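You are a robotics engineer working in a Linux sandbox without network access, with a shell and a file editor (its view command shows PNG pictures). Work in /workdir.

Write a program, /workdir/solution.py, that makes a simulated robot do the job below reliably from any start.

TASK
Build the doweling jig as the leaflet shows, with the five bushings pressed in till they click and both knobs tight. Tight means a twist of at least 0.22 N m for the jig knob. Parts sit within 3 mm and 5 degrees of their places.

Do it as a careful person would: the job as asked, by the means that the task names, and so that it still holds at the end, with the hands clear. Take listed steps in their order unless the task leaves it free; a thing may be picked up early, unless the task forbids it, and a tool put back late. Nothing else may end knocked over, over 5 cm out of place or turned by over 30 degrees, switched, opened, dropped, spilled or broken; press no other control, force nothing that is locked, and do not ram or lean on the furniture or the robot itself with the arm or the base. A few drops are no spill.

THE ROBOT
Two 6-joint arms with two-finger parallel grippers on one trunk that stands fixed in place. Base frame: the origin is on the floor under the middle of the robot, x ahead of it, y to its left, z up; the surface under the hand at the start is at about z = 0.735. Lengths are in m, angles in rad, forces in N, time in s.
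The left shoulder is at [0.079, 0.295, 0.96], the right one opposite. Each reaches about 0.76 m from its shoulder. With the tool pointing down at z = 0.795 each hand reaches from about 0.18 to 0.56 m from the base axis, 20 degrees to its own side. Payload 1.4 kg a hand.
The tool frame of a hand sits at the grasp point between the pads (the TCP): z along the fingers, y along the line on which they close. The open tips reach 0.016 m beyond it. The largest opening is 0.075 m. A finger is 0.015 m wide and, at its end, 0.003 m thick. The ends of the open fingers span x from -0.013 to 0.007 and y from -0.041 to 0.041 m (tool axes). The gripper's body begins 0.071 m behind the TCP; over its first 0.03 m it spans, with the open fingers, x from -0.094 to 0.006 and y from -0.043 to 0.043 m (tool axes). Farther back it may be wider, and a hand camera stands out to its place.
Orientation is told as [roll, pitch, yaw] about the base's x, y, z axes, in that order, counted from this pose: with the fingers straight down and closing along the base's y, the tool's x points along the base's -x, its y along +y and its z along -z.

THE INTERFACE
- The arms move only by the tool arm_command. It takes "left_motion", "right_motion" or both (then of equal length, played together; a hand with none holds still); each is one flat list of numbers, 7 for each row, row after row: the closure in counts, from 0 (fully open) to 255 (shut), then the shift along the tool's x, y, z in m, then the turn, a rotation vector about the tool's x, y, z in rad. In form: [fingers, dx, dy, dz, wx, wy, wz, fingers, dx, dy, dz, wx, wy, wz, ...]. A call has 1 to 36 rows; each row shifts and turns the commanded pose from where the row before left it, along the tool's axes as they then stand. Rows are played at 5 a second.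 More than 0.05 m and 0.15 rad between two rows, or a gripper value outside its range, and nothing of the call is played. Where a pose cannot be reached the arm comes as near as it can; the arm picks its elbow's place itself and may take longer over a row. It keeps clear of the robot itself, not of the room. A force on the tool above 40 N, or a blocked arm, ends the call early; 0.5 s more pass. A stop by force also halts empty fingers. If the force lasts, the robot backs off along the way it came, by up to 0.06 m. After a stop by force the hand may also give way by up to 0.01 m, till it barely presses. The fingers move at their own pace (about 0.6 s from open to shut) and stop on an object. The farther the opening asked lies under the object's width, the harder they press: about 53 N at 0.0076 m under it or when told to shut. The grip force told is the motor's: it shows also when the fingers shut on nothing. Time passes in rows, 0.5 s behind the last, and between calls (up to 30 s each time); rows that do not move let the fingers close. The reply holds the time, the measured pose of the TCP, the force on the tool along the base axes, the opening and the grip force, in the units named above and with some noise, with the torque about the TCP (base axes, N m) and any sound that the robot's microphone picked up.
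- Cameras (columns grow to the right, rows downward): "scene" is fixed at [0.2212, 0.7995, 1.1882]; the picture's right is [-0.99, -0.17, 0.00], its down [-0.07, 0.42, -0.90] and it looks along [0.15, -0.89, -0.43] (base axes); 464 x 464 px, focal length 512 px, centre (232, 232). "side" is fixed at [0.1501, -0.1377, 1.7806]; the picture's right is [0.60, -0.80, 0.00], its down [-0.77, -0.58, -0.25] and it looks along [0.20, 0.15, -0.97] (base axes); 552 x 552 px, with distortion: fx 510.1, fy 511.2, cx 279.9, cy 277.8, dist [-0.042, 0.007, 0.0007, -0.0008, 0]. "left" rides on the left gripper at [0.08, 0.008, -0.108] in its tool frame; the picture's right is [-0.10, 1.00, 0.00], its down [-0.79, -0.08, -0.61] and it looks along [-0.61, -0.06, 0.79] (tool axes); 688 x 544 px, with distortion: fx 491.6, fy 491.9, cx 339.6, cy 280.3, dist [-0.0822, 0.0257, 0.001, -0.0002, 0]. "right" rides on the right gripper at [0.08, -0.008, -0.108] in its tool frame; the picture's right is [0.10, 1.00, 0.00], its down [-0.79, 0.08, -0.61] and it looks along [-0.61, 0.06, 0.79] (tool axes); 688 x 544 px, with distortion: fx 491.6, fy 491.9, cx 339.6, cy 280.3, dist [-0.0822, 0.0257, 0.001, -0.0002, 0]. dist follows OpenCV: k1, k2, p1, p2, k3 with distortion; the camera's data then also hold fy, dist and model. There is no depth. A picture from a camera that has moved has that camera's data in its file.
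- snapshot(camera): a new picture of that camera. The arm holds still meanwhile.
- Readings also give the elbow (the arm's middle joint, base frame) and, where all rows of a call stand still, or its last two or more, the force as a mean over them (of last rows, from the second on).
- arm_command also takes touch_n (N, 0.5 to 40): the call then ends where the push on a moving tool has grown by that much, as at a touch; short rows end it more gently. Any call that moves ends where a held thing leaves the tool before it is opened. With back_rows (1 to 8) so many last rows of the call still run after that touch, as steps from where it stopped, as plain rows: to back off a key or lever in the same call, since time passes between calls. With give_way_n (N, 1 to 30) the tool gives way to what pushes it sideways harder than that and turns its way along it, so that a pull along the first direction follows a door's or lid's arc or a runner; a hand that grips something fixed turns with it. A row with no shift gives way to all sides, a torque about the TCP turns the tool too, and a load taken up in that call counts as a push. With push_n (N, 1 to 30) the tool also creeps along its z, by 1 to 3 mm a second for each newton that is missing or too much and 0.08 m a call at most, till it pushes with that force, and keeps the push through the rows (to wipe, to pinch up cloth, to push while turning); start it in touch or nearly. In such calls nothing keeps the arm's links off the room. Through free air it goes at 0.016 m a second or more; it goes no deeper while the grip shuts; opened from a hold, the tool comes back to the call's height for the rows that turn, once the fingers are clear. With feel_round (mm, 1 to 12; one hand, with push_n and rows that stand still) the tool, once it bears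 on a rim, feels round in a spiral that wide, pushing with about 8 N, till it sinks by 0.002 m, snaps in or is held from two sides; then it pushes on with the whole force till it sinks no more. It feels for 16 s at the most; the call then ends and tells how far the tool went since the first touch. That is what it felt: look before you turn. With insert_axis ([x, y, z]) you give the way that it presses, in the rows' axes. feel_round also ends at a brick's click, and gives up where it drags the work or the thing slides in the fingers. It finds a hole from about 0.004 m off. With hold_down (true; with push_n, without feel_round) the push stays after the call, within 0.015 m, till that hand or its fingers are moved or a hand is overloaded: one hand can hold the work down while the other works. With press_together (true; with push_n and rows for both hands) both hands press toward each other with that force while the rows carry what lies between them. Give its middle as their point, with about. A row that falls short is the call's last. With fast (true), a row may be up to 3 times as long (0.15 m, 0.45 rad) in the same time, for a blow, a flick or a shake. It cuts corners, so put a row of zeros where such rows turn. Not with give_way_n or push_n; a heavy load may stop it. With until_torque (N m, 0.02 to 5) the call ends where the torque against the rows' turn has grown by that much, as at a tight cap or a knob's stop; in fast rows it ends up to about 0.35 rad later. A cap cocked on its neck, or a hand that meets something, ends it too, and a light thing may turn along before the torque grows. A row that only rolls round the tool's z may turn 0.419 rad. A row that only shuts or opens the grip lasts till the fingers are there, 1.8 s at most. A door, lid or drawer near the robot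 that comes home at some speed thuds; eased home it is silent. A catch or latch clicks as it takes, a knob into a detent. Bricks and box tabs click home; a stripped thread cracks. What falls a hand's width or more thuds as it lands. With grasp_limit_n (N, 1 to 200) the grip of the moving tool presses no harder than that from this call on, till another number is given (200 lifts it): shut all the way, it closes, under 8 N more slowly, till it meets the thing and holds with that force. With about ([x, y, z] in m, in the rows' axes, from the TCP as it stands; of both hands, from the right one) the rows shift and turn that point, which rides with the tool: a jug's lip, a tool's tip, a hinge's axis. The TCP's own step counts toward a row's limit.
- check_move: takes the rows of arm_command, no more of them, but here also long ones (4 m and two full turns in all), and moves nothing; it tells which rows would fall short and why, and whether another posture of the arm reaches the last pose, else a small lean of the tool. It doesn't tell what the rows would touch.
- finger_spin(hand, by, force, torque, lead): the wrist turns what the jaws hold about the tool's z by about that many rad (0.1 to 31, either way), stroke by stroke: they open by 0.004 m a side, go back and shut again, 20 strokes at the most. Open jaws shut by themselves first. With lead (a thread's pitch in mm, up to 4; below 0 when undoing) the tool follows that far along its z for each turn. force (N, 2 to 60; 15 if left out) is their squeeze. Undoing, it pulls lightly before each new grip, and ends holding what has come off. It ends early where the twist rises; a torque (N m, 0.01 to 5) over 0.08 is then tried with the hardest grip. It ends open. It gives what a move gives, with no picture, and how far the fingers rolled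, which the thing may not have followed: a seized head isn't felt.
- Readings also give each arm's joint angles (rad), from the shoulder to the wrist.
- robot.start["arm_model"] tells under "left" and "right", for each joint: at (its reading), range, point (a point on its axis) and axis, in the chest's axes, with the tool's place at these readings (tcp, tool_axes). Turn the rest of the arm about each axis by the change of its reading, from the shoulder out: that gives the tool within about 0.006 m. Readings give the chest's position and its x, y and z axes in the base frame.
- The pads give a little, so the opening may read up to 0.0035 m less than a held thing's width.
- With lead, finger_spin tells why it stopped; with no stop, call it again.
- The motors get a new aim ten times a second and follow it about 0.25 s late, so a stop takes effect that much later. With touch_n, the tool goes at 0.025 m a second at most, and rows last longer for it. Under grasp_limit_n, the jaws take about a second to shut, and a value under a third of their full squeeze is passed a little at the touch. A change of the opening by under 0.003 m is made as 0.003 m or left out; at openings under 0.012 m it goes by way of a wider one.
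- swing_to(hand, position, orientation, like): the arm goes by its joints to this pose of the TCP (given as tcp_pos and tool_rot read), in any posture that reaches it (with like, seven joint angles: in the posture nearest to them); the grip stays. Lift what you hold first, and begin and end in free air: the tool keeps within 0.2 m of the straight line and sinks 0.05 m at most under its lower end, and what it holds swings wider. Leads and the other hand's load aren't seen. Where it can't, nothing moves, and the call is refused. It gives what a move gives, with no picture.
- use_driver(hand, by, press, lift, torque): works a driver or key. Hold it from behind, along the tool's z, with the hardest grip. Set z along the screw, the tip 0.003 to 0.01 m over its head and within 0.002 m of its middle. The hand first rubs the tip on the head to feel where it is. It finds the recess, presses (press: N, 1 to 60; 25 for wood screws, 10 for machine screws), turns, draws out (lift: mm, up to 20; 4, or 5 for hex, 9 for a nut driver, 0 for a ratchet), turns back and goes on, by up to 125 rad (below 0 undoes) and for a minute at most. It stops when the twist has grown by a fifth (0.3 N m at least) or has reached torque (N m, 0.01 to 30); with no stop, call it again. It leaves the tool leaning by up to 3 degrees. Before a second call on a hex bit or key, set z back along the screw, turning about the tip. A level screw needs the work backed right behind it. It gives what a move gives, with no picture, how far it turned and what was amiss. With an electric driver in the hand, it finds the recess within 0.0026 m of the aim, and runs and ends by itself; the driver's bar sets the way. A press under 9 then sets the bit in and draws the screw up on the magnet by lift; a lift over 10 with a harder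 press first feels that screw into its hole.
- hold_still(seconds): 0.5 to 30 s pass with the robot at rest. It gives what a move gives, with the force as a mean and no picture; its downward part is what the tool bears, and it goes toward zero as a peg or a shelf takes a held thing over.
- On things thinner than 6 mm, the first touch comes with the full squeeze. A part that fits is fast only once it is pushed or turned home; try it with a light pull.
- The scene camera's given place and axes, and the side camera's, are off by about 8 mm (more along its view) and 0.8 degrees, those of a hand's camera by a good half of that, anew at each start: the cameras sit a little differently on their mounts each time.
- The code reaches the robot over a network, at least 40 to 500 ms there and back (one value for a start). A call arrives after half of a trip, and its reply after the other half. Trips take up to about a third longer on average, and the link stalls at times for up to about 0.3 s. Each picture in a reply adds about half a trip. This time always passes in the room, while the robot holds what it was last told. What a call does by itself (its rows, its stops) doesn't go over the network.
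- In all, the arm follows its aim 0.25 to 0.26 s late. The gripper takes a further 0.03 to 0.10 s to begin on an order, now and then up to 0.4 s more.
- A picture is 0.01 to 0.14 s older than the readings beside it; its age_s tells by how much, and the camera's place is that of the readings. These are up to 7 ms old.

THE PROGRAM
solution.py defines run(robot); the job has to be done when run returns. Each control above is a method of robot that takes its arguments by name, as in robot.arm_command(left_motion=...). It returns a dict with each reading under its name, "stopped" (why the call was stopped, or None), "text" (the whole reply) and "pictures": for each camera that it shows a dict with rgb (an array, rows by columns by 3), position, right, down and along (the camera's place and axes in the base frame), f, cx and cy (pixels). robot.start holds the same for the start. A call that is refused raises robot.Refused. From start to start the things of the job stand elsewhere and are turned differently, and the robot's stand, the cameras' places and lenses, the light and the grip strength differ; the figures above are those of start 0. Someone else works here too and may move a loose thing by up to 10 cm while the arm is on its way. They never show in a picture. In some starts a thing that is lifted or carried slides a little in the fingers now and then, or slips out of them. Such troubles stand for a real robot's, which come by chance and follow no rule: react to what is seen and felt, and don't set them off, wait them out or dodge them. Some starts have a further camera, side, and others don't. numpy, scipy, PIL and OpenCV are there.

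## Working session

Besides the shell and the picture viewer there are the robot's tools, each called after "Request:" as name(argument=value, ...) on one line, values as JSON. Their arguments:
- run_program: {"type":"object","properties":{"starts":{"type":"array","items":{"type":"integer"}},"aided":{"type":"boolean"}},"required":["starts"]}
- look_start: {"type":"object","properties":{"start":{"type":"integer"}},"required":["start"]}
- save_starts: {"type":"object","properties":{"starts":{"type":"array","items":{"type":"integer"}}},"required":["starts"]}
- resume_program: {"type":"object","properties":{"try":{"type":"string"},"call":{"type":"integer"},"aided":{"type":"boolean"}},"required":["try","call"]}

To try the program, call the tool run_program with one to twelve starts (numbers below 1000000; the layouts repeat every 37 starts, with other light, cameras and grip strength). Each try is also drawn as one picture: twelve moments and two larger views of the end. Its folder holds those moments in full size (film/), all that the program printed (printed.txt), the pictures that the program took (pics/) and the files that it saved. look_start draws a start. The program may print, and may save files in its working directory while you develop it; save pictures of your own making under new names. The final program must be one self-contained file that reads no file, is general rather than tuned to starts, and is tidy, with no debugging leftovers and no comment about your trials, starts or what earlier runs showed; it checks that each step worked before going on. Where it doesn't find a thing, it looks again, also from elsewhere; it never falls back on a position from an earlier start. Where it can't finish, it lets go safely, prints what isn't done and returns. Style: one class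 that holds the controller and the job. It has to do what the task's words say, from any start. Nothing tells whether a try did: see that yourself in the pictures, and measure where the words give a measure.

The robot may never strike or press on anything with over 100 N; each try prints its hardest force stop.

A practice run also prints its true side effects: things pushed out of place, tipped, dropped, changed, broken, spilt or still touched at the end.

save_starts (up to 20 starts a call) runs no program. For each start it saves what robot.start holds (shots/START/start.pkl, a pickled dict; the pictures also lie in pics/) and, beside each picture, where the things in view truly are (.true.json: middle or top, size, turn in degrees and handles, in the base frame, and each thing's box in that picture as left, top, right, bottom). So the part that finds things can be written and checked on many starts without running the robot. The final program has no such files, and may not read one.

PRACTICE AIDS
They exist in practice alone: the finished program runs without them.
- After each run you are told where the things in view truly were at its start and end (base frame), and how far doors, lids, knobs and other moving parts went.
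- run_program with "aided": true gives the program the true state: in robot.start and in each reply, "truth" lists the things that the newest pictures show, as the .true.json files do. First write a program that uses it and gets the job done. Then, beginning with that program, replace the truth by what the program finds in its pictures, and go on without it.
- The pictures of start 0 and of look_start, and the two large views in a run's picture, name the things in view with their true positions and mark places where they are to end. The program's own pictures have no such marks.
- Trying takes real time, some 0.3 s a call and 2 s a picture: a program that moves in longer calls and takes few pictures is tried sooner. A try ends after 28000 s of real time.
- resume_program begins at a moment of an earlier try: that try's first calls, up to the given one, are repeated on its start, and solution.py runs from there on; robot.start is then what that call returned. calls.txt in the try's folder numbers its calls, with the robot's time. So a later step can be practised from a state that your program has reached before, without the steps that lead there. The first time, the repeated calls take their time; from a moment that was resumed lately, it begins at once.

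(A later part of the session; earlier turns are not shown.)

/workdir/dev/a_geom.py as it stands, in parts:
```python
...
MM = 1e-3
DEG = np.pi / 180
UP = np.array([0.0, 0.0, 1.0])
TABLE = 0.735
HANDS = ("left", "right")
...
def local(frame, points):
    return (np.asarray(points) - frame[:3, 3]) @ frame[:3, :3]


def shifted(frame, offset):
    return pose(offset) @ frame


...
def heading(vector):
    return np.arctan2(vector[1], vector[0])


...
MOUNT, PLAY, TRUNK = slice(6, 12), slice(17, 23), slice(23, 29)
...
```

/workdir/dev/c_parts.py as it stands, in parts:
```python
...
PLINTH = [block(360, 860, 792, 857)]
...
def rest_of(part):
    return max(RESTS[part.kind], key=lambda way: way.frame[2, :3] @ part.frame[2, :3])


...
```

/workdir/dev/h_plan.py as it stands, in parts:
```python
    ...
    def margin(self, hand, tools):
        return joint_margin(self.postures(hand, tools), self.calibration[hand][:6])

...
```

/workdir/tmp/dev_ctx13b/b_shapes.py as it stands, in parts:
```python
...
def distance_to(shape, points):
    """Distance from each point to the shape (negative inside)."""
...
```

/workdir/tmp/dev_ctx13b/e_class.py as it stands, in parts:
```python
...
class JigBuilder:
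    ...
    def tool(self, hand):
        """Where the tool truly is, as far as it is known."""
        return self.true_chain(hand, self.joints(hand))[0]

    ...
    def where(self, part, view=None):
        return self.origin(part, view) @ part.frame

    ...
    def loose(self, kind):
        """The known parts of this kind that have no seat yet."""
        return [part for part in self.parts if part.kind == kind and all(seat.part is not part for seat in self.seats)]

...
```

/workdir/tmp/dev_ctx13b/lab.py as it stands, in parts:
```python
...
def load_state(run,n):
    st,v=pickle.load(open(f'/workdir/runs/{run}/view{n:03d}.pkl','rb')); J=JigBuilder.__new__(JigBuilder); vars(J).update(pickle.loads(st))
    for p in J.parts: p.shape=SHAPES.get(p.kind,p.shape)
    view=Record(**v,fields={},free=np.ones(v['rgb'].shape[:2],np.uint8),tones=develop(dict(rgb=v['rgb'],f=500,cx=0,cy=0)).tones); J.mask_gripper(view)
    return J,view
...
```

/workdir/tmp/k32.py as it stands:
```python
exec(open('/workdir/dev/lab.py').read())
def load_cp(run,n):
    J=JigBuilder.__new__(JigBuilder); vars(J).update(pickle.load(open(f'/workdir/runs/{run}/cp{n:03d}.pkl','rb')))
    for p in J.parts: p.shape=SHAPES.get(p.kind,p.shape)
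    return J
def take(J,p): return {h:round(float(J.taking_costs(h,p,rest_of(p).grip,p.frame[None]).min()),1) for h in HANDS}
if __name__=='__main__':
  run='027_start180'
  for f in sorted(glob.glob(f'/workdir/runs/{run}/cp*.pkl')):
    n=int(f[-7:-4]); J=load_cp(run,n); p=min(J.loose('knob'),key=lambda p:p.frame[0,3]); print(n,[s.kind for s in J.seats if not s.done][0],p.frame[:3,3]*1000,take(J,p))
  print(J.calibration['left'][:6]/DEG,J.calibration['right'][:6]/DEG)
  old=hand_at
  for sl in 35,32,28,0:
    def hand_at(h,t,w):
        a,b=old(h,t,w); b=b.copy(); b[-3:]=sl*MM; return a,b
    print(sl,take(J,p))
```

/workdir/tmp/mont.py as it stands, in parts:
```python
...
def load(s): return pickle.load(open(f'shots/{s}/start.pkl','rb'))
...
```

```bash
cd /workdir; cat dev/e_class.py; cat dev/lab.py
```

```text
def new_part(kind, frame=None, parent=None):
    """A thing on the bench. Its frame counts from its parent: the base frame (None), a hand or the bed."""
    return Record(identity=object(), kind=kind, shape=SHAPES.get(kind), frame=frame, parent=parent, slot=None)


def on_bench(shift, turn):
    """The spread of a pose that is free only along the bench."""
    return np.array([shift, shift, 0.4 * MM, 0.1 * DEG, 0.1 * DEG, turn])


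class Mishap(Exception):
    """A step that did not work."""


class Lost(Mishap):
    """A part is no longer where it was believed to be."""

    def __init__(self, part, message):
        super().__init__(message)
        self.part = part


class JigBuilder:
    """The controller and the job."""

    def __init__(self, robot):
        self.robot, self.reading = robot, robot.start
        self.random = np.random.default_rng(0)
        self.parts, self.closure = [], dict.fromkeys(HANDS, 0)
        self.command = {hand: self.read_tool(hand) for hand in HANDS}
        self.calibration = {hand: CALIBRATION_MEAN.copy() for hand in HANDS}
        self.slots = dict(zip(HANDS, np.arange(2 * TRUNK.stop).reshape(2, -1)))
        self.doubt = np.diag(np.tile(CALIBRATION_SPREAD**2, 2)) + np.tile(np.diag(SHARED_SPREAD**2), (2, 2))
        self.play_taken_at = {hand: self.joints(hand) for hand in HANDS}
        self.bed, self.tied = self.add(new_part("bed", pose((0, 0, TABLE))), on_bench(0.1, 0.5)), set()
        self.seats, self.shunned, self.heard = seats(), [], ""
        self.surveys, self.span, self.bench_area, self.carried = 0, (-0.3, 0.1), None, None
        self.mount = {}
        for hand in HANDS:
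            picture = robot.start["pictures"][hand]
            axes = Rotation.from_matrix(np.c_[picture["right"], picture["down"], picture["along"]]).as_matrix()
            self.mount[hand] = inverse(self.read_tool(hand)) @ pose(picture["position"], axes)

    # ------------------------------------------------------------ what is believed

    def read_tool(self, hand):
        roll, pitch, yaw = self.reading[hand + "_tool_rot"]
        return pose(self.reading[hand + "_tcp_pos"], rot_z(yaw) @ rot_y(pitch) @ rot_x(roll) @ DOWN)

    def joints(self, hand):
        return solve_joints(hand, self.read_tool(hand))

    def trunk(self, hand):
        return twisted(CHEST, self.calibration[hand][TRUNK]) @ inverse(CHEST)

    def true_chain(self, hand, joints):
        return chain(hand, joints + error_basis(hand, joints) @ self.calibration[hand], self.trunk(hand))

    def joints_for(self, hand, tool):
        """The joint readings at which the tool truly has this pose."""
        joints = solve_joints(hand, inverse(self.trunk(hand)) @ tool)
        return joints - error_basis(hand, joints) @ self.calibration[hand]

    def tool(self, hand):
        """Where the tool truly is, as far as it is known."""
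        return self.true_chain(hand, self.joints(hand))[0]

    def camera_on(self, hand):
        return twisted(self.mount[hand], self.calibration[hand][MOUNT])

    def camera(self, view):
        return self.true_chain(view.hand, view.joints)[0] @ self.camera_on(view.hand)

    def origin(self, part, view=None):
        """The frame that the part's own counts from."""
        if part.parent is None:
            return np.eye(4)
        if part.parent is self.bed:
            return self.bed.frame
        return self.true_chain(view.hand, view.joints)[0] if view and view.hand == part.parent else self.tool(part.parent)

    def where(self, part, view=None):
        return self.origin(part, view) @ part.frame

    def add(self, part, spread):
        part.slot = len(self.doubt) + np.arange(6)
        self.doubt = np.pad(self.doubt, (0, 6))
        self.parts.append(part)
        self.forget(part, spread)
        return part

    def loose(self, kind):
        """The known parts of this kind that have no seat yet."""
        return [part for part in self.parts if part.kind == kind and all(seat.part is not part for seat in self.seats)]

    def lacking(self, kind):
        """How many parts of this kind are still to be found."""
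        return max(sum(seat.kind == kind for seat in self.seats), 1) - sum(part.kind == kind for part in self.parts)

    def forget(self, part, spread):
        """Starts the part's pose anew, with this spread of its shifts and turns."""
        self.doubt[part.slot] = self.doubt[:, part.slot] = 0
        self.loosen(part, spread)

    def loosen(self, part, spread):
        self.doubt[part.slot, part.slot] += np.square(spread)

    def renew_play(self, hand, joints):
        """The farther the joints have gone, the less their last play says about the present one."""
        kept = 0.8 * np.exp(-abs(joints - self.play_taken_at[hand]).max() / 0.15)
        slot = self.slots[hand][PLAY]
        self.play_taken_at[hand] = joints
        self.calibration[hand][PLAY] *= kept
        self.doubt[slot] *= kept
        self.doubt[:, slot] *= kept
        self.doubt[slot, slot] += (1 - kept**2) * JOINT_PLAY**2

    def influence(self, view, part):
        """How the part moves (v, w) before the camera with each unknown."""
        hand, slot = view.hand, self.slots[view.hand]
        tool, points, directions = self.true_chain(hand, view.joints)
        out = np.zeros((6, len(self.doubt)))
        if part.parent != hand:
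            out[:, slot] = -np.c_[np.cross(points, directions), directions].T @ error_basis(hand, view.joints)
            out[:, slot[TRUNK]] = -screws(CHEST[:3, 3], np.eye(3))
        out[:, slot[MOUNT]] = -screws(place(tool, self.camera_on(hand)[:3, 3]), tool[:3, :3])
        if part.slot is not None:
            out[:, part.slot] = screws(self.where(part, view)[:3, 3], self.origin(part, view)[:3, :3])
        if part.parent is self.bed:
            out[:, self.bed.slot] = screws(self.bed.frame[:3, 3], np.eye(3))
        return out

    def belief(self):
        return dict(self.calibration), [part.frame for part in self.parts]

    def believe(self, belief, change):
        for hand in HANDS:
            self.calibration[hand] = belief[0][hand] + change[self.slots[hand]]
        for part, frame in zip(self.parts, belief[1]):
            part.frame = twisted(frame, change[part.slot])

    def memory(self):
        return deepcopy((self.belief(), self.doubt, self.play_taken_at))

    def recall(self, memory):
        belief, self.doubt, self.play_taken_at = deepcopy(memory)
        self.believe(belief, np.zeros(len(self.doubt)))

    # ------------------------------------------------------------ seeing

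    def make_view(self, hand, picture):
        view = develop(picture)
        view.hand, view.joints, view.width = hand, self.joints(hand), self.reading[hand + "_gripper_width"]
        return view

    def mask_gripper(self, view, fingers=True):
        camera = self.camera_on(view.hand)
        view.free[:], view.fields = 0, {}
        view.free[6:-6, 6:-6] = 1
        body = np.array([[x, y, z] for x, z in ((8, -52), (8, -95), (-70, -66)) for y in (-90, 90)]) * MM
        for corners in [body] + [finger_corners(view.width, side) for side in (-1, 1) if fingers]:
            paint_out(view.free, project(view, camera, corners), 9)

    def visible_edges(self, view, part):
        """The part's edge points and tangents that nothing known hides, in its own frame, and their share of all."""
        if part.kind == "fingers":
            return *finger_edges(view.width), 1.0
        camera, frame = self.camera(view), self.where(part, view)
        eye = camera[:3, 3]
        step = max(norm(eye - frame[:3, 3]), 0.15) / (70 if RADIUS[part.kind] > 0.05 else 180)
        points, tangents = edges_from(part.shape, local(frame, eye), step)
        spots = place(frame, points)
        shown = in_view(view, project(view, camera, spots))
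        shown[shown] = ~self.hidden(spots[shown], eye, view, part)
        return points[shown], tangents[shown], shown.mean()

    def hidden(self, spots, eye, view, but=None):
        """Which of the spots lie behind the robot's plinth or a known thing."""
        behind = crossed(PLINTH, spots, eye, 3 * MM)
        if len(spots):
            middle = spots.mean(0)
            sight, size = eye - middle, np.linalg.norm(spots - middle, axis=1).max()
            for other in self.parts:
                there = self.where(other, view)
                away = there[:3, 3] - middle
                away -= sight * np.clip(away @ sight / (sight @ sight), 0, 1)
                if other is not but and away @ away < (size + RADIUS[other.kind])**2:
                    behind |= crossed(other.shape, local(there, spots), local(there, eye))
        return behind

    def sight(self, view, part, needed=0.4):
        """Fits the part to the picture's edges and, if enough of them are there, takes in what that tells
        of the part and of the arm. Returns the share of its edges that were found."""
        before, change = self.belief(), np.zeros(len(self.doubt))
        *edges, _ = self.visible_edges(view, part)
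        if len(edges[0]) < 15:
            return 0.0
        camera, influence = self.camera(view), self.influence(view, part)
        spots, pixels, normals = trace(view, camera, self.where(part, view), *edges)
        motion = pixel_motion(view, camera, spots)
        whiten = np.linalg.cholesky(np.einsum("nik,nil->kl", motion, motion) / len(spots) + 1e-6 * np.eye(6)).T
        sizes, shapes = np.linalg.eigh(whiten @ influence @ self.doubt @ influence.T @ whiten.T)
        if sizes[-1] > 1:
            shapes, sizes = shapes[:, sizes > 0.1], np.sqrt(sizes[sizes > 0.1])
            amounts = best_shift(view, pixels, normals, motion @ np.linalg.solve(whiten, shapes * sizes), self.random)
            change = self.doubt @ influence.T @ whiten.T @ shapes @ (amounts / sizes)
        for reach in 4, 3, 3, 2, 2:
            self.believe(before, change)
            if reach != 2:
                *edges, _ = self.visible_edges(view, part)
            if len(edges[0]) < 15:
                share = 0.0
                break
            camera, influence = self.camera(view), self.influence(view, part)
            spots, pixels, normals = trace(view, camera, self.where(part, view), *edges)
            offset, weight = find_edges(view, pixels, normals, reach)
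            swell = np.tanh(((pixels - pixels.mean(0)) * normals).sum(1) / 3)
            left = offset - swell * np.clip((weight * swell) @ offset / (weight @ swell**2 + 1), -SWELL, SWELL)
            share = float((weight * np.exp(-0.5 * (left / 1.2)**2)).mean())
            weight = weight / (1 + (3 * left / reach)**2) * 4 * min(1, 40 / len(offset))
            slope = np.einsum("ni,nik->nk", normals, pixel_motion(view, camera, spots))
            weighed = slope.T * weight - np.outer(slope.T @ (weight * swell), weight * swell) / (weight @ swell**2 + (0.4 * SWELL)**-2)
            firmness, lever = weighed @ slope, self.doubt @ influence.T
            gain = lever @ np.linalg.inv(np.eye(6) + firmness @ influence @ lever)
            change = gain @ (weighed @ offset + firmness @ influence @ change)
        self.believe(before, change * (share >= needed))
        if share >= needed:
            self.doubt -= gain @ firmness @ lever.T
            self.doubt = (self.doubt + self.doubt.T) / 2
        return share

    def nudge(self, view, part, frame):
        """Takes in that the view shows the part roughly at this frame."""
        now, lever = self.where(part, view), self.doubt @ self.influence(view, part).T
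        basis = screws(now[:3, 3], np.eye(3))
        rough = basis @ np.diag(np.repeat([6 * MM, 3 * DEG], 3)**2) @ basis.T
        gain = lever @ np.linalg.inv(self.influence(view, part) @ lever + rough)
        self.believe(self.belief(), gain @ basis @ twist_between(now, frame))
        self.doubt = self.doubt - gain @ lever.T

    def fit_camera(self, views):
        """Finds how a hand's camera sits by the open fingers, which alone stay sharp in the mean of its views."""
        hand, before, fits = views[0].hand, self.memory(), []
        mean = Record(**{**vars(views[0]), "tones": np.mean([view.tones for view in views], 0), "free": views[0].free.copy()})
        for nearer in np.arange(-24, 25, 8) * MM:
            self.recall(before)
            self.calibration[hand][MOUNT][:3] = nearer * self.mount[hand][:3, 2]
            self.mask_gripper(mean, fingers=False)
            fits.append((self.sight(mean, new_part("fingers", np.eye(4), hand)) - abs(nearer), self.memory()))
        self.recall(max(fits, key=lambda fit: fit[0])[1])
        for view in views:
            self.mask_gripper(view)

    def marked(self, view, part, frame):
        """How strongly the view shows a block's marks where this frame has them; not a number if it cannot show them."""
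        marks, camera = np.multiply(MARKS[part.kind], MM), self.camera(view)
        lines = place(frame, marks[:, None] + np.linspace((-7 * MM, 0, 0), (7 * MM, 0, 0), 29))
        pixels, sights = project(view, camera, lines), local(frame, camera[:3, 3]) - marks
        shown = in_view(view, pixels.reshape(-1, 2)) & ~self.hidden(lines.reshape(-1, 3), camera[:3, 3], view, part)
        shown = shown.reshape(len(marks), -1).all(1) & (np.where(marks[:, 2], 1, -1) * sights[:, 2] > 2 * (sights**2).sum(1))
        light = np.log(sample(view.tones, pixels)[shown, :, 0] + 10)
        return np.median(np.minimum(light[:, :4].mean(1), light[:, -4:].mean(1)) - light.min(1)) if shown.any() else np.nan

    def turn_over(self, view, part):
        """Takes a block to be the other way up if its marks say so. Returns whether they did."""
        if part.kind not in MARKS:
            return False
        over = part.frame @ pose(part.shape[0].high[2] * UP, rot_x(np.pi))
        if self.marked(view, part, part.frame) < PLAIN or self.marked(view, part, over) > MARKED:
            part.frame = over
        return part.frame is over

    def fit_lengthwise(self, view, part):
        """Shifts a long part along itself to where its ends and holes fit best. Returns whether they are borne out."""
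        points, tangents, _ = self.visible_edges(view, part)
        across = abs(tangents[:, 0]) < 0.7
        if across.sum() < 5 or part.parent is None and part.frame[2, 0] > 0.9:
            return True
        frame, camera, shifts = self.where(part, view), self.camera(view), np.arange(-14, 14.1, 0.5) * MM
        spots, _, normals = trace(view, camera, frame, points[across], tangents[across])
        scores = field_score(view, 1.5, project(view, camera, spots + shifts[:, None, None] * frame[:3, 0]), normals)
        best = np.argmax(scores * (1 - abs(shifts) / 0.035))
        part.frame = part.frame @ pose((shifts[best] * (scores[best] > 0.3), 0, 0))
        return scores[best] > 0.3
import sys,pickle,time,glob,os
D='/workdir/dev/'
FILES=sorted(glob.glob(D+'[a-m]_*.py'))
exec(compile(''.join(open(f).read() for f in FILES),'sol','exec'))
np.set_printoptions(precision=2,suppress=True,linewidth=170)
TRUTH=pickle.load(open('/workdir/tmp/T.pkl','rb'))
NAMES={'jig bed':'bed','jig fence':'fence','jig stop':'stop','guide bar':'bar','turned spacer':'spacer','thick jig washer':'washer','small drill bushing':'small bushing','medium drill bushing':'medium bushing','large drill bushing':'large bushing','jig knob':'knob','bushing holder':'holder'}
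def fake(start): return JigBuilder(Record(start=start))
def load_view(J,l):
    h=l['hand']; J.reading=dict(J.reading); J.reading.update({h+'_tcp_pos':l['p'],h+'_tool_rot':l['rpy'],h+'_gripper_width':l['w']})
    return J.make_view(h,l['pic'])
def overlay(J,view,sc=1,parts=None,flip=True):
    im=cv2.resize(view.rgb,None,fx=sc,fy=sc,interpolation=cv2.INTER_CUBIC)[...,::-1].copy()
    for p in parts or (J.parts+[new_part('fingers',np.eye(4),view.hand)]*(view.width>0.07)):
        e=J.visible_edges(view,p)[:2]
        if len(e[0])==0: continue
        for u in trace(view,J.camera(view),J.where(p,view),*e)[1]:
            cv2.circle(im,tuple(int(k) for k in np.round((u+0.5)*sc-0.5).clip(-9,1e4)),int(sc>2),(255,0,0),-1)
    return im[::-1,::-1].copy() if flip else im
def sheet(ims,cols,out='/workdir/tmp/m.png'):
    H=max(i.shape[0] for i in ims);W=max(i.shape[1] for i in ims)
    ims=[np.pad(i,((0,H-i.shape[0]),(0,W-i.shape[1]),(0,0))) for i in ims]
    while len(ims)%cols: ims.append(ims[0]*0)
    cv2.imwrite(out,np.vstack([np.hstack(ims[i:i+cols]) for i in range(0,len(ims),cols)]))
def load_log(run):
    out=[]; f=open(f'/workdir/runs/{run}/log.pkl','rb')
    files=sorted([g for g in glob.glob(f'/workdir/runs/{run}/pics/*.png') if g.endswith(('left.png','right.png'))],key=lambda g:(int(os.path.basename(g).split('_')[0]),g))
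    while True:
        try: out.append(pickle.load(f))
        except EOFError: break
    shots=[e for e in out if e[1]=='snapshot' and e[2]['camera'] in HANDS]
    for e,g in zip(shots[::-1],files[::-1]): e[3]['pictures'][e[2]['camera']]['file']=g
    for h,g in zip(HANDS,files):
        if h in out[0][3]['pictures']: out[0][3]['pictures'][h]['file']=g
    return out
def with_rgb(o):
    o=dict(o); o['pictures']={k:dict(p,rgb=cv2.imread(p['file'])[...,::-1].copy()) for k,p in o['pictures'].items() if 'file' in p}; return o
def survey_views(run,count=12):
    L=load_log(run); J=fake(with_rgb(L[0][3])); V=[]
    for n,name,kw,o in L[1:]:
        if name=='snapshot':
            h=kw['camera']; V.append(J.make_view(h,with_rgb(o)['pictures'][h]))
            if len(V)==count: break
        elif 'left_tcp_pos' in o: J.reading=o
    return J,V
def truth_frame(t):
    k=NAMES[t['name']]; c=np.array(t['centre']); yaw=t['yaw']*DEG
    if k=='stop': yaw+=np.pi/2
    if 'bushing' in k: return shifted(pose(axes=rot_z(yaw+np.pi))@RESTS[k][0].frame,(*c[:2],0))
    return pose((*c[:2],TABLE),rot_z(yaw))
def truth_scene(s):
    J=fake(pickle.load(open('/workdir/shots/6/start.pkl','rb')))
    for t in TRUTH[s]:
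        k=NAMES.get(t['name'])
        if k=='bed': J.bed.frame=truth_frame(t)
        elif k: J.add(new_part(k,truth_frame(t)),on_bench(.001,.01))
    J.bench_area=cv2.convexHull(np.array([p.frame[:2,3] for p in J.parts],np.float32))
    J.span=min(p.frame[1,3] for p in J.parts),max(p.frame[1,3] for p in J.parts)
    return J
def load_state(run,n):
    st,v=pickle.load(open(f'/workdir/runs/{run}/view{n:03d}.pkl','rb')); J=JigBuilder.__new__(JigBuilder); vars(J).update(pickle.loads(st))
    for p in J.parts: p.shape=SHAPES.get(p.kind,p.shape)
    view=Record(**v,fields={},free=np.ones(v['rgb'].shape[:2],np.uint8),tones=develop(dict(rgb=v['rgb'],f=500,cx=0,cy=0)).tones); J.mask_gripper(view)
    return J,view
def crop(J,view,point,half=50,sc=4,parts=None):
    c=project(view,J.camera(view),point); im=overlay(J,view,sc,parts,False) if parts!=[] else cv2.resize(view.rgb[...,::-1].copy(),None,fx=sc,fy=sc,interpolation=cv2.INTER_CUBIC)
    return cv2.getRectSubPix(im,(2*half*sc,2*half*sc),tuple(float(k) for k in np.clip(c,0,(687,543))*sc))[::-1,::-1].copy()
def unpack(item):
    J=JigBuilder.__new__(JigBuilder); vars(J).update(pickle.loads(item[0])); V=[]
    for p in J.parts: p.shape=SHAPES.get(p.kind,p.shape)
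    for v in item[1]:
        view=Record(**v,fields={},free=np.ones(v['rgb'].shape[:2],np.uint8),tones=develop(dict(rgb=v['rgb'],f=500,cx=0,cy=0)).tones); J.mask_gripper(view); view.unexplained=J.unexplained(view); V.append(view)
    return J,V,item[2]
```

```bash
cd /workdir; export OMP_NUM_THREADS=1; cat > tmp/k35.py <<'E'
__name__='x'
exec(open('/workdir/tmp/k32.py').read())
run='028_start180'
J,view=load_state(run,175)
L=[]; f=open(f'/workdir/runs/{run}/log.pkl','rb')
while True:
    try: L.append(pickle.load(f))
    except EOFError: break
knob=min(J.loose('knob'),key=lambda p:p.frame[0,3]); print('knob',knob.frame[:3,3]*1000)
print('bar',J.loose('bar')[0].frame[:3,3]*1000)
for n,name,kw,o in L:
    if n in(177,178,180):
        J.reading=o; t=J.tool('right'); print(n,t[:3,3]*1000,'z axis',t[:3,2],'y',t[:3,1],'x',t[:3,0],o['right_torque'],o['right_force'])
        P,sl=hand_at('right',t[None],o['right_gripper_width']); P=P[0]
        d=distance_to(PLINTH,P); i=np.argsort(d)[:4]; print(' plinth',d[i]*1000,local(t,P[i])*1000,P[i]*1000)
        for p in J.parts:
            d=distance_to(p.shape,local(J.where(p),P)); i=d.argmin()
            if d[i]<.02: print('  ',p.kind,d[i]*1000,local(t,P[i])*1000)
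        print([ (x['name'],x['centre'],x['yaw'],x['tilt']) for x in o.get('truth',[]) if x['name'] in('jig knob','guide bar')])
J=load_cp(run,218); knob=min(J.loose('knob'),key=lambda p:p.frame[0,3]); print('knob',knob.frame[:3,3]*1000, take(J,knob))
E
python3 tmp/k35.py
```

```text
knob [178.71 -19.43 735.  ]
bar [252.53 -20.71 734.98]
177 [185.4  -20.89 768.16] z axis [-0.53  0.22 -0.82] y [0.38 0.93 0.  ] x [-0.76  0.31  0.57] [0.04, 0.02, -0.01] [0.7, -0.5, 0.4]
 plinth [0.39 4.07 4.34 4.57] [[  7.   -37.28 -27.  ]
 [  7.   -40.18 -36.  ]
 [  7.   -34.71 -19.  ]
 [  7.   -22.95 -19.  ]] [[180.39 -59.16 794.21]
 [184.07 -63.8  801.57]
 [177.11 -55.03 787.66]
 [181.53 -44.14 787.69]]
   bed 15.2340879397109 [-94.    44.95 -63.  ]
   bar 5.722028255522426 [-40.35  22.95 -19.  ]
   knob 1.487670995417893 [ -5.35 -22.95  16.  ]
[('guide bar', [0.259, -0.022, 0.745], -95.0, 0), ('jig knob', [0.186, -0.02, 0.748], 177.0, 0), ('jig knob', [0.227, -0.253, 0.748], -120.0, 0)]
178 [184.87 -18.89 766.  ] z axis [-0.53  0.22 -0.82] y [ 0.39  0.92 -0.  ] x [-0.76  0.32  0.57] [-0.38, -0.38, 0.1] [2.9, -0.8, 4.0]
 plinth [-0.24  2.98  4.9   6.34] [[  7.   -37.28 -27.  ]
 [  7.   -40.18 -36.  ]
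 [  7.   -22.95 -27.  ]
 [  7.   -34.71 -19.  ]] [[179.36 -56.96 792.24]
 [182.98 -61.6  799.63]
 [184.9  -43.74 792.21]
 [176.14 -52.83 785.66]]
   bed 15.852525587914682 [-94.    44.95 -63.  ]
   bar 3.6625535804324616 [-40.35  34.71 -19.  ]
   knob -0.23777109088521808 [ -5.35 -22.95  16.  ]
[('guide bar', [0.259, -0.022, 0.745], -95.0, 0), ('jig knob', [0.186, -0.02, 0.748], 177.0, 0), ('jig knob', [0.227, -0.253, 0.748], -120.0, 0)]
180 [183.67 -18.44 764.58] z axis [-0.52  0.22 -0.82] y [0.38 0.92 0.  ] x [-0.76  0.31  0.57] [-1.05, -1.06, 0.27] [5.1, 0.1, 11.9]
 plinth [1.27 1.92 3.97 5.53] [[  7.   -37.18 -27.  ]
 [  7.   -40.08 -36.  ]
 [  7.   -22.85 -27.  ]
 [  7.   -42.98 -45.  ]] [[178.32 -56.49 790.73]
 [181.92 -61.13 798.14]
 [183.77 -43.24 790.76]
 [185.53 -65.76 805.56]]
   bed 17.19615321637791 [-94.    44.85 -63.  ]
   bar 2.5793331043739363 [-40.35  34.61 -19.  ]
   knob -0.02313125573547535 [ -5.35 -22.85  16.  ]
[('guide bar', [0.258, -0.021, 0.745], -95.0, 0), ('jig knob', [0.186, -0.02, 0.748], 177.0, 0), ('jig knob', [0.227, -0.253, 0.748], -120.0, 0)]
knob [177.28 -18.15 734.77] {'left': inf, 'right': inf}
```

```bash
cd /workdir; export OMP_NUM_THREADS=1; grep -v "sight " runs/027_start180/notes.txt | tail -50 | cut -c1-200; cat > tmp/k36.py <<'E'
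__name__='x'
exec(open('/workdir/tmp/k32.py').read())
run='027_start180'
for f in sorted(glob.glob(f'/workdir/runs/{run}/cp*.pkl')):
    n=int(f[-7:-4]); J=load_cp(run,n); p=min(J.loose('knob'),key=lambda p:p.frame[0,3]); print(n,[s.kind for s in J.seats if not s.done][0],p.frame[:3,3]*1000,take(J,p))
J=load_cp(run,172)
for p in J.parts: print(p.kind,J.where(p)[:3,3]*1000,heading(J.where(p)[:3,0])/DEG)
print(J.calibration['right'][TRUNK],J.calibration['left'][TRUNK])
E
python3 tmp/k36.py
```

```text
[701 1393s] plan_push inf None None TRUE [0.169, 0.009, 0.748] y-167.0 t0
[701 1393s] MISHAP no hand could bring the knob from where it lay
[706 1428s]   look_at [0.16 0.01 0.73] 0.2 ['left']
[706 1428s]    sightings [0.16 0.  ] [('knob', 0.39), ('knob', 0.2), ('knob', 0.19)]
[709 1434s]   look_at [0.16 0.01 0.73] 0.1 ['left']
[709 1434s]    sightings [0.16 0.01] [('knob', 0.46), ('knob', 0.23), ('knob', 0.19)]
[709 1434s]   found knob 0.46 [162.71   9.79 735.  ]
[709 1434s] plan_push inf None None TRUE [0.169, 0.009, 0.748] y-167.0 t0
[709 1434s] MISHAP no hand could bring the knob from where it lay
[714 1470s]   look_at [0.16 0.01 0.73] 0.2 ['left']
[714 1470s]    sightings [0.16 0.  ] [('knob', 0.43), ('knob', 0.27), ('knob', 0.21)]
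[717 1478s]   look_at [0.16 0.01 0.73] 0.1 ['left']
[717 1478s]    sightings [0.16 0.01] [('knob', 0.45), ('knob', 0.22), ('knob', 0.2)]
[717 1478s]   found knob 0.45 [162.71   9.36 735.  ]
[717 1478s] plan_push inf None None TRUE [0.169, 0.009, 0.748] y-167.0 t0
[717 1478s] MISHAP no hand could bring the knob from where it lay
[722 1514s]   look_at [0.16 0.01 0.73] 0.2 ['left']
[722 1514s]    sightings [0.16 0.  ] [('knob', 0.41), ('knob', 0.26), ('knob', 0.15)]
[725 1519s]   look_at [0.16 0.01 0.73] 0.1 ['left']
[725 1519s]    sightings [0.16 0.01] [('knob', 0.48), ('knob', 0.2), ('knob', 0.2)]
[725 1519s]   found knob 0.48 [162.86   9.93 735.  ]
[725 1519s] plan_push inf None None TRUE [0.169, 0.009, 0.748] y-167.0 t0
[725 1519s] MISHAP no hand could bring the knob from where it lay
[730 1554s]   look_at [0.16 0.01 0.73] 0.2 ['left']
[730 1554s]    sightings [0.16 0.  ] [('knob', 0.45), ('knob', 0.24), ('knob', 0.15)]
[733 1559s]   look_at [0.16 0.01 0.73] 0.1 ['left']
[733 1559s]    sightings [0.16 0.01] [('knob', 0.48), ('knob', 0.2), ('knob', 0.19)]
[733 1559s]   found knob 0.48 [163.07   9.36 735.  ]
[733 1559s] plan_push inf None None TRUE [0.169, 0.009, 0.748] y-167.0 t0
[733 1559s] MISHAP no hand could bring the knob from where it lay
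[738 1595s]   look_at [0.16 0.01 0.73] 0.2 ['left']
[738 1595s]    sightings [0.16 0.  ] [('knob', 0.41), ('knob', 0.24), ('knob', 0.19)]
[741 1601s]   look_at [0.16 0.01 0.73] 0.1 ['left']
[741 1601s]    sightings [0.16 0.01] [('knob', 0.43), ('knob', 0.19), ('knob', 0.17)]
[741 1601s]   found knob 0.43 [163.07   9.71 735.  ]
[741 1601s] plan_push inf None None TRUE [0.169, 0.009, 0.748] y-167.0 t0
[741 1601s] MISHAP no hand could bring the knob from where it lay
[746 1635s]   look_at [0.16 0.01 0.73] 0.2 ['left']
[746 1635s]    sightings [0.16 0.  ] [('knob', 0.41), ('knob', 0.25), ('knob', 0.17)]
[749 1641s]   look_at [0.16 0.01 0.73] 0.1 ['left']
[749 1641s]    sightings [0.16 0.01] [('knob', 0.42), ('knob', 0.19), ('knob', 0.18)]
[749 1641s]   found knob 0.42 [162.71   9.79 735.  ]
[749 1641s] plan_push inf None None TRUE [0.169, 0.009, 0.748] y-167.0 t0
[749 1641s] MISHAP no hand could bring the knob from where it lay
[754 1676s]   look_at [0.16 0.01 0.73] 0.2 ['left']
[754 1676s]    sightings [0.16 0.  ] [('knob', 0.42), ('knob', 0.23), ('knob', 0.14)]
[757 1682s]   look_at [0.16 0.01 0.73] 0.1 ['left']
[757 1682s]    sightings [0.16 0.01] [('knob', 0.43), ('knob', 0.21), ('knob', 0.2)]
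[757 1682s]   found knob 0.43 [163.07  10.29 735.  ]
[757 1682s] plan_push inf None None TRUE [0.169, 0.009, 0.748] y-167.0 t0
18 stop [178.71 -19.43 735.  ] {'left': 5.0, 'right': 5.2}
70 fence [178.71 -19.43 735.  ] {'left': 4.9, 'right': 5.2}
94 spacer [178.71 -19.43 735.  ] {'left': 4.9, 'right': 5.2}
133 spacer [178.71 -19.43 735.  ] {'left': 4.9, 'right': 5.2}
172 bar [178.71 -19.43 735.  ] {'left': 4.9, 'right': 5.2}
208 small bushing [178.71 -19.43 735.  ] {'left': inf, 'right': inf}
246 medium bushing [178.71 -19.43 735.  ] {'left': inf, 'right': inf}
314 large bushing [178.71 -19.43 735.  ] {'left': inf, 'right': inf}
349 medium bushing [178.71 -19.43 735.  ] {'left': inf, 'right': inf}
406 small bushing [178.71 -19.43 735.  ] {'left': inf, 'right': inf}
460 washer [178.71 -19.43 735.  ] {'left': inf, 'right': inf}
492 washer [178.71 -19.43 735.  ] {'left': inf, 'right': inf}
518 knob [178.71 -19.43 735.  ] {'left': inf, 'right': inf}
662 knob [178.71 -19.43 735.  ] {'left': inf, 'right': inf}
bed [375.27 -39.72 735.12] -96.90892774122095
leaflet [631.33 -70.44 715.56] -7.499999999999999
bar [252.53 -20.71 734.98] 84.56856894910007
holder [422.14 193.5  735.  ] 83.87100009695487
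large bushing [338.47 218.38 752.02] -0.003929236029764489
knob [ 219.14 -252.29  735.  ] 24.0
medium bushing [206.58 150.45 744.8 ] -16.14696026122545
small bushing [550.05 216.31 743.38] 117.49262745331046
small bushing [285.97 309.78 743.31] 25.08278176157321
knob [178.71 -19.43 735.  ] -38.87334954498759
medium bushing [196.74 202.34 744.81] 108.91718118154446
washer [ 397.83 -364.15  734.93] 0.0010979542461942498
washer [ 452.14 -292.04  735.03] 0.022330107138328666
stop [368.83  31.36 767.36] 173.16045521605255
fence [402.75 -42.77 767.13] 82.95923509294803
spacer [381.21  70.61 767.12] 113.09113785908615
spacer [ 355.29 -148.06  767.15] -36.90893321292862
[-0.   -0.    0.   -0.   -0.02 -0.  ] [ 0.    0.    0.   -0.   -0.01  0.  ]
```

View /workdir/runs/028_start180/film/09_317s.png

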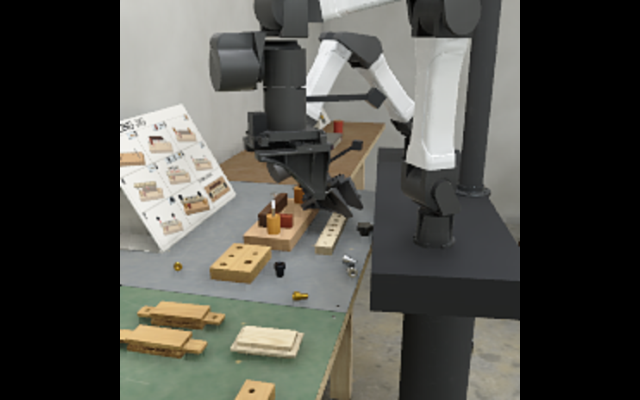

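```bash
cd /workdir; export OMP_NUM_THREADS=1; cat > tmp/k37.py <<'E'
__name__='x'
exec(open('/workdir/tmp/k32.py').read())
run='027_start180'
for n in 172,208,518:
  J=load_cp(run,n); p=min(J.loose('knob'),key=lambda p:p.frame[0,3]); g=rest_of(p).grip; out=[]
  for hand in HANDS:
    for i,take_ in enumerate(g.take):
        t=p.frame@take_; t=shifted(t,4*MM*UP)
        mg=J.margin(hand,t[None])[0]
        if mg<0.035: continue
        P,sl=hand_at(hand,t[None],g.opening[i]); P=P[0]
        r={'plinth':distance_to(PLINTH,P)+4*MM-sl,'table':P[:,2]-TABLE-sl}
        for k,q in enumerate(J.parts):
            if q is not p: r[q.kind+str(k)]=distance_to(q.shape,local(J.where(q),P))-sl
        w=sorted((v.min(),k,v.argmin()) for k,v in r.items())[:3]
        out.append((w[0][0],hand,f"lean {np.arccos(-t[2,2])/DEG:.0f} head {heading(-t[:3,2])/DEG:.0f} mg {mg:.2f} z {t[2,3]*1000:.0f}",[(round(a*1000,1),k,np.round(local(t,P[j])*1000).astype(int).tolist()) for a,k,j in w]))
  print(n)
  for o in sorted(out,key=lambda o:-o[0])[:7]: print('  ',o[1:])
E
python3 tmp/k37.py; grep -n "knob" runs/027_start180/notes.txt | grep -v "sight \|stroke" | sed -n 1,40p | cut -c1-160
```

```text
172
   ('left', 'lean 35 head 15 mg 0.71 z 766', [(np.float64(0.6), 'bar2', [-40, -35, -19]), (np.float64(2.3), 'plinth', [7, 37, -27]), (np.float64(11.8), 'bed0', [-94, -45, -63])])
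   ('right', 'lean 35 head -21 mg 0.83 z 766', [(np.float64(0.0), 'plinth', [7, -37, -27]), (np.float64(0.6), 'bar2', [-40, 35, -19]), (np.float64(12.7), 'bed0', [-94, 45, -63])])
   ('left', 'lean 30 head 15 mg 0.76 z 766', [(np.float64(-0.5), 'plinth', [7, 37, -27]), (np.float64(4.7), 'bar2', [-40, -35, -19]), (np.float64(13.4), 'table', [-5, 23, 16])])
   ('left', 'lean 25 head 15 mg 0.81 z 767', [(np.float64(-1.8), 'plinth', [7, 37, -27]), (np.float64(8.9), 'bar2', [-40, -35, -19]), (np.float64(13.4), 'table', [-5, 23, 16])])
   ('right', 'lean 25 head 15 mg 0.57 z 767', [(np.float64(-1.8), 'plinth', [7, 37, -27]), (np.float64(8.9), 'bar2', [-40, -35, -19]), (np.float64(13.4), 'table', [-5, 23, 16])])
   ('right', 'lean 30 head -21 mg 0.88 z 766', [(np.float64(-1.9), 'plinth', [7, -40, -36]), (np.float64(4.8), 'bar2', [-40, 35, -19]), (np.float64(13.4), 'table', [-5, 23, 16])])
   ('right', 'lean 30 head 15 mg 0.47 z 766', [(np.float64(-3.3), 'bed0', [-112, 45, -166]), (np.float64(-0.5), 'plinth', [7, 37, -27]), (np.float64(4.7), 'bar2', [-40, -35, -19])])
208
   ('left', 'lean 30 head 15 mg 0.76 z 766', [(np.float64(-0.5), 'plinth', [7, 37, -27]), (np.float64(4.3), 'bar16', [-82, -72, -166]), (np.float64(13.4), 'table', [-5, 23, 16])])
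   ('left', 'lean 25 head 15 mg 0.81 z 767', [(np.float64(-1.8), 'plinth', [7, 37, -27]), (np.float64(13.4), 'table', [-5, 23, 16]), (np.float64(20.0), 'bar16', [-79, -74, -166])])
   ('right', 'lean 25 head 15 mg 0.57 z 767', [(np.float64(-1.8), 'plinth', [7, 37, -27]), (np.float64(13.4), 'table', [-5, 23, 16]), (np.float64(13.8), 'bed0', [-110, 48, -166])])
   ('right', 'lean 30 head -21 mg 0.88 z 766', [(np.float64(-1.9), 'plinth', [7, -40, -36]), (np.float64(4.8), 'bar16', [-81, 73, -166]), (np.float64(13.4), 'table', [-5, 23, 16])])
   ('left', 'lean 20 head 15 mg 0.86 z 767', [(np.float64(-4.9), 'plinth', [7, 40, -36]), (np.float64(13.5), 'table', [-5, 23, 16]), (np.float64(29.7), 'bed0', [-94, -45, -63])])
   ('right', 'lean 20 head 15 mg 0.66 z 767', [(np.float64(-4.9), 'plinth', [7, 40, -36]), (np.float64(13.5), 'table', [-5, 23, 16]), (np.float64(29.7), 'bed0', [-94, -45, -63])])
   ('right', 'lean 30 head 15 mg 0.47 z 766', [(np.float64(-5.3), 'bar16', [-112, 45, -166]), (np.float64(-3.0), 'bed0', [-112, 45, -166]), (np.float64(-0.5), 'plinth', [7, 37, -27])])
518
   ('left', 'lean 25 head 15 mg 0.81 z 767', [(np.float64(-1.8), 'plinth', [7, 37, -27]), (np.float64(13.4), 'table', [-5, 23, 16]), (np.float64(14.2), 'large bushing12', [-79, -74, -166])])
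   ('right', 'lean 25 head 15 mg 0.57 z 767', [(np.float64(-1.8), 'plinth', [7, 37, -27]), (np.float64(10.7), 'washer15', [-110, 48, -166]), (np.float64(12.5), 'bed0', [-110, 48, -166])])
   ('right', 'lean 30 head -21 mg 0.88 z 766', [(np.float64(-3.7), 'medium bushing11', [-81, 73, -166]), (np.float64(-1.9), 'plinth', [7, -40, -36]), (np.float64(2.7), 'large bushing12', [-81, 73, -166])])
   ('left', 'lean 30 head 15 mg 0.76 z 766', [(np.float64(-4.6), 'large bushing12', [-82, -72, -166]), (np.float64(-1.2), 'medium bushing13', [-82, -72, -166]), (np.float64(-0.5), 'plinth', [7, 37, -27])])
   ('left', 'lean 20 head 15 mg 0.86 z 767', [(np.float64(-4.9), 'plinth', [7, 40, -36]), (np.float64(13.5), 'table', [-5, 23, 16]), (np.float64(29.2), 'bed0', [-94, -45, -63])])
   ('right', 'lean 20 head 15 mg 0.66 z 767', [(np.float64(-4.9), 'plinth', [7, 40, -36]), (np.float64(13.5), 'table', [-5, 23, 16]), (np.float64(29.2), 'bed0', [-94, -45, -63])])
   ('left', 'lean 25 head -21 mg 0.43 z 767', [(np.float64(-5.4), 'plinth', [7, -40, -36]), (np.float64(5.4), 'bed0', [-112, -46, -166]), (np.float64(5.5), 'washer16', [-112, -46, -166])])
5:[18 23s]   found knob 1.05 [ 219.14 -252.29  735.  ]
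12:[18 23s]   found knob 0.83 [178.71 -19.43 735.  ]
370:[518 934s] == checkpoint knob
371:[518 934s] plan knob right cost 1.9 stage False lean 20>20 roll 0 aslant 0 1s
373:[521 940s]   refind knob 1.49 TRUE [0.227, -0.253, 0.748] y-120.0 t0
374:[525 946s]   picked knob width 38.9/38 50.7
388:[534 960s]    track knob bias [0. 0.] 9.5 9.5
404:[547 976s]    track knob bias [0. 0.] 9.5 9.5
464:[662 1213s] == checkpoint knob
467:[665 1248s]   refind knob 0.78 TRUE [0.186, -0.02, 0.748] y177.0 t0
468:[669 1258s] MISHAP no hand could bring the knob from where it lay
470:[674 1265s]    sightings [0.17 0.01] [('knob', 0.36), ('knob', 0.21), ('knob', 0.16)]
472:[677 1269s]    sightings [0.16 0.01] [('knob', 0.45), ('knob', 0.22), ('knob', 0.2)]
473:[677 1269s]   found knob 0.45 [163.  10. 735.]
475:[677 1269s] MISHAP no hand could bring the knob from where it lay
477:[682 1305s]    sightings [0.16 0.  ] [('knob', 0.43), ('knob', 0.24), ('knob', 0.2)]
479:[685 1311s]    sightings [0.16 0.01] [('knob', 0.46), ('knob', 0.2), ('knob', 0.19)]
480:[685 1311s]   found knob 0.46 [162.5    9.93 735.  ]
482:[685 1311s] MISHAP no hand could bring the knob from where it lay
484:[690 1346s]    sightings [0.16 0.  ] [('knob', 0.42), ('knob', 0.23), ('knob', 0.19)]
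486:[693 1352s]    sightings [0.16 0.01] [('knob', 0.49), ('knob', 0.22), ('knob', 0.18)]
487:[693 1352s]   found knob 0.49 [163.07   9.   735.  ]
489:[693 1352s] MISHAP no hand could bring the knob from where it lay
491:[698 1388s]    sightings [0.16 0.  ] [('knob', 0.43), ('knob', 0.27), ('knob', 0.15)]
493:[701 1393s]    sightings [0.16 0.01] [('knob', 0.43), ('knob', 0.21), ('knob', 0.19)]
494:[701 1393s]   found knob 0.43 [162.5    9.57 735.  ]
496:[701 1393s] MISHAP no hand could bring the knob from where it lay
498:[706 1428s]    sightings [0.16 0.  ] [('knob', 0.39), ('knob', 0.2), ('knob', 0.19)]
500:[709 1434s]    sightings [0.16 0.01] [('knob', 0.46), ('knob', 0.23), ('knob', 0.19)]
501:[709 1434s]   found knob 0.46 [162.71   9.79 735.  ]
503:[709 1434s] MISHAP no hand could bring the knob from where it lay
505:[714 1470s]    sightings [0.16 0.  ] [('knob', 0.43), ('knob', 0.27), ('knob', 0.21)]
507:[717 1478s]    sightings [0.16 0.01] [('knob', 0.45), ('knob', 0.22), ('knob', 0.2)]
508:[717 1478s]   found knob 0.45 [162.71   9.36 735.  ]
510:[717 1478s] MISHAP no hand could bring the knob from where it lay
512:[722 1514s]    sightings [0.16 0.  ] [('knob', 0.41), ('knob', 0.26), ('knob', 0.15)]
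514:[725 1519s]    sightings [0.16 0.01] [('knob', 0.48), ('knob', 0.2), ('knob', 0.2)]
515:[725 1519s]   found knob 0.48 [162.86   9.93 735.  ]
517:[725 1519s] MISHAP no hand could bring the knob from where it lay
519:[730 1554s]    sightings [0.16 0.  ] [('knob', 0.45), ('knob', 0.24), ('knob', 0.15)]
```

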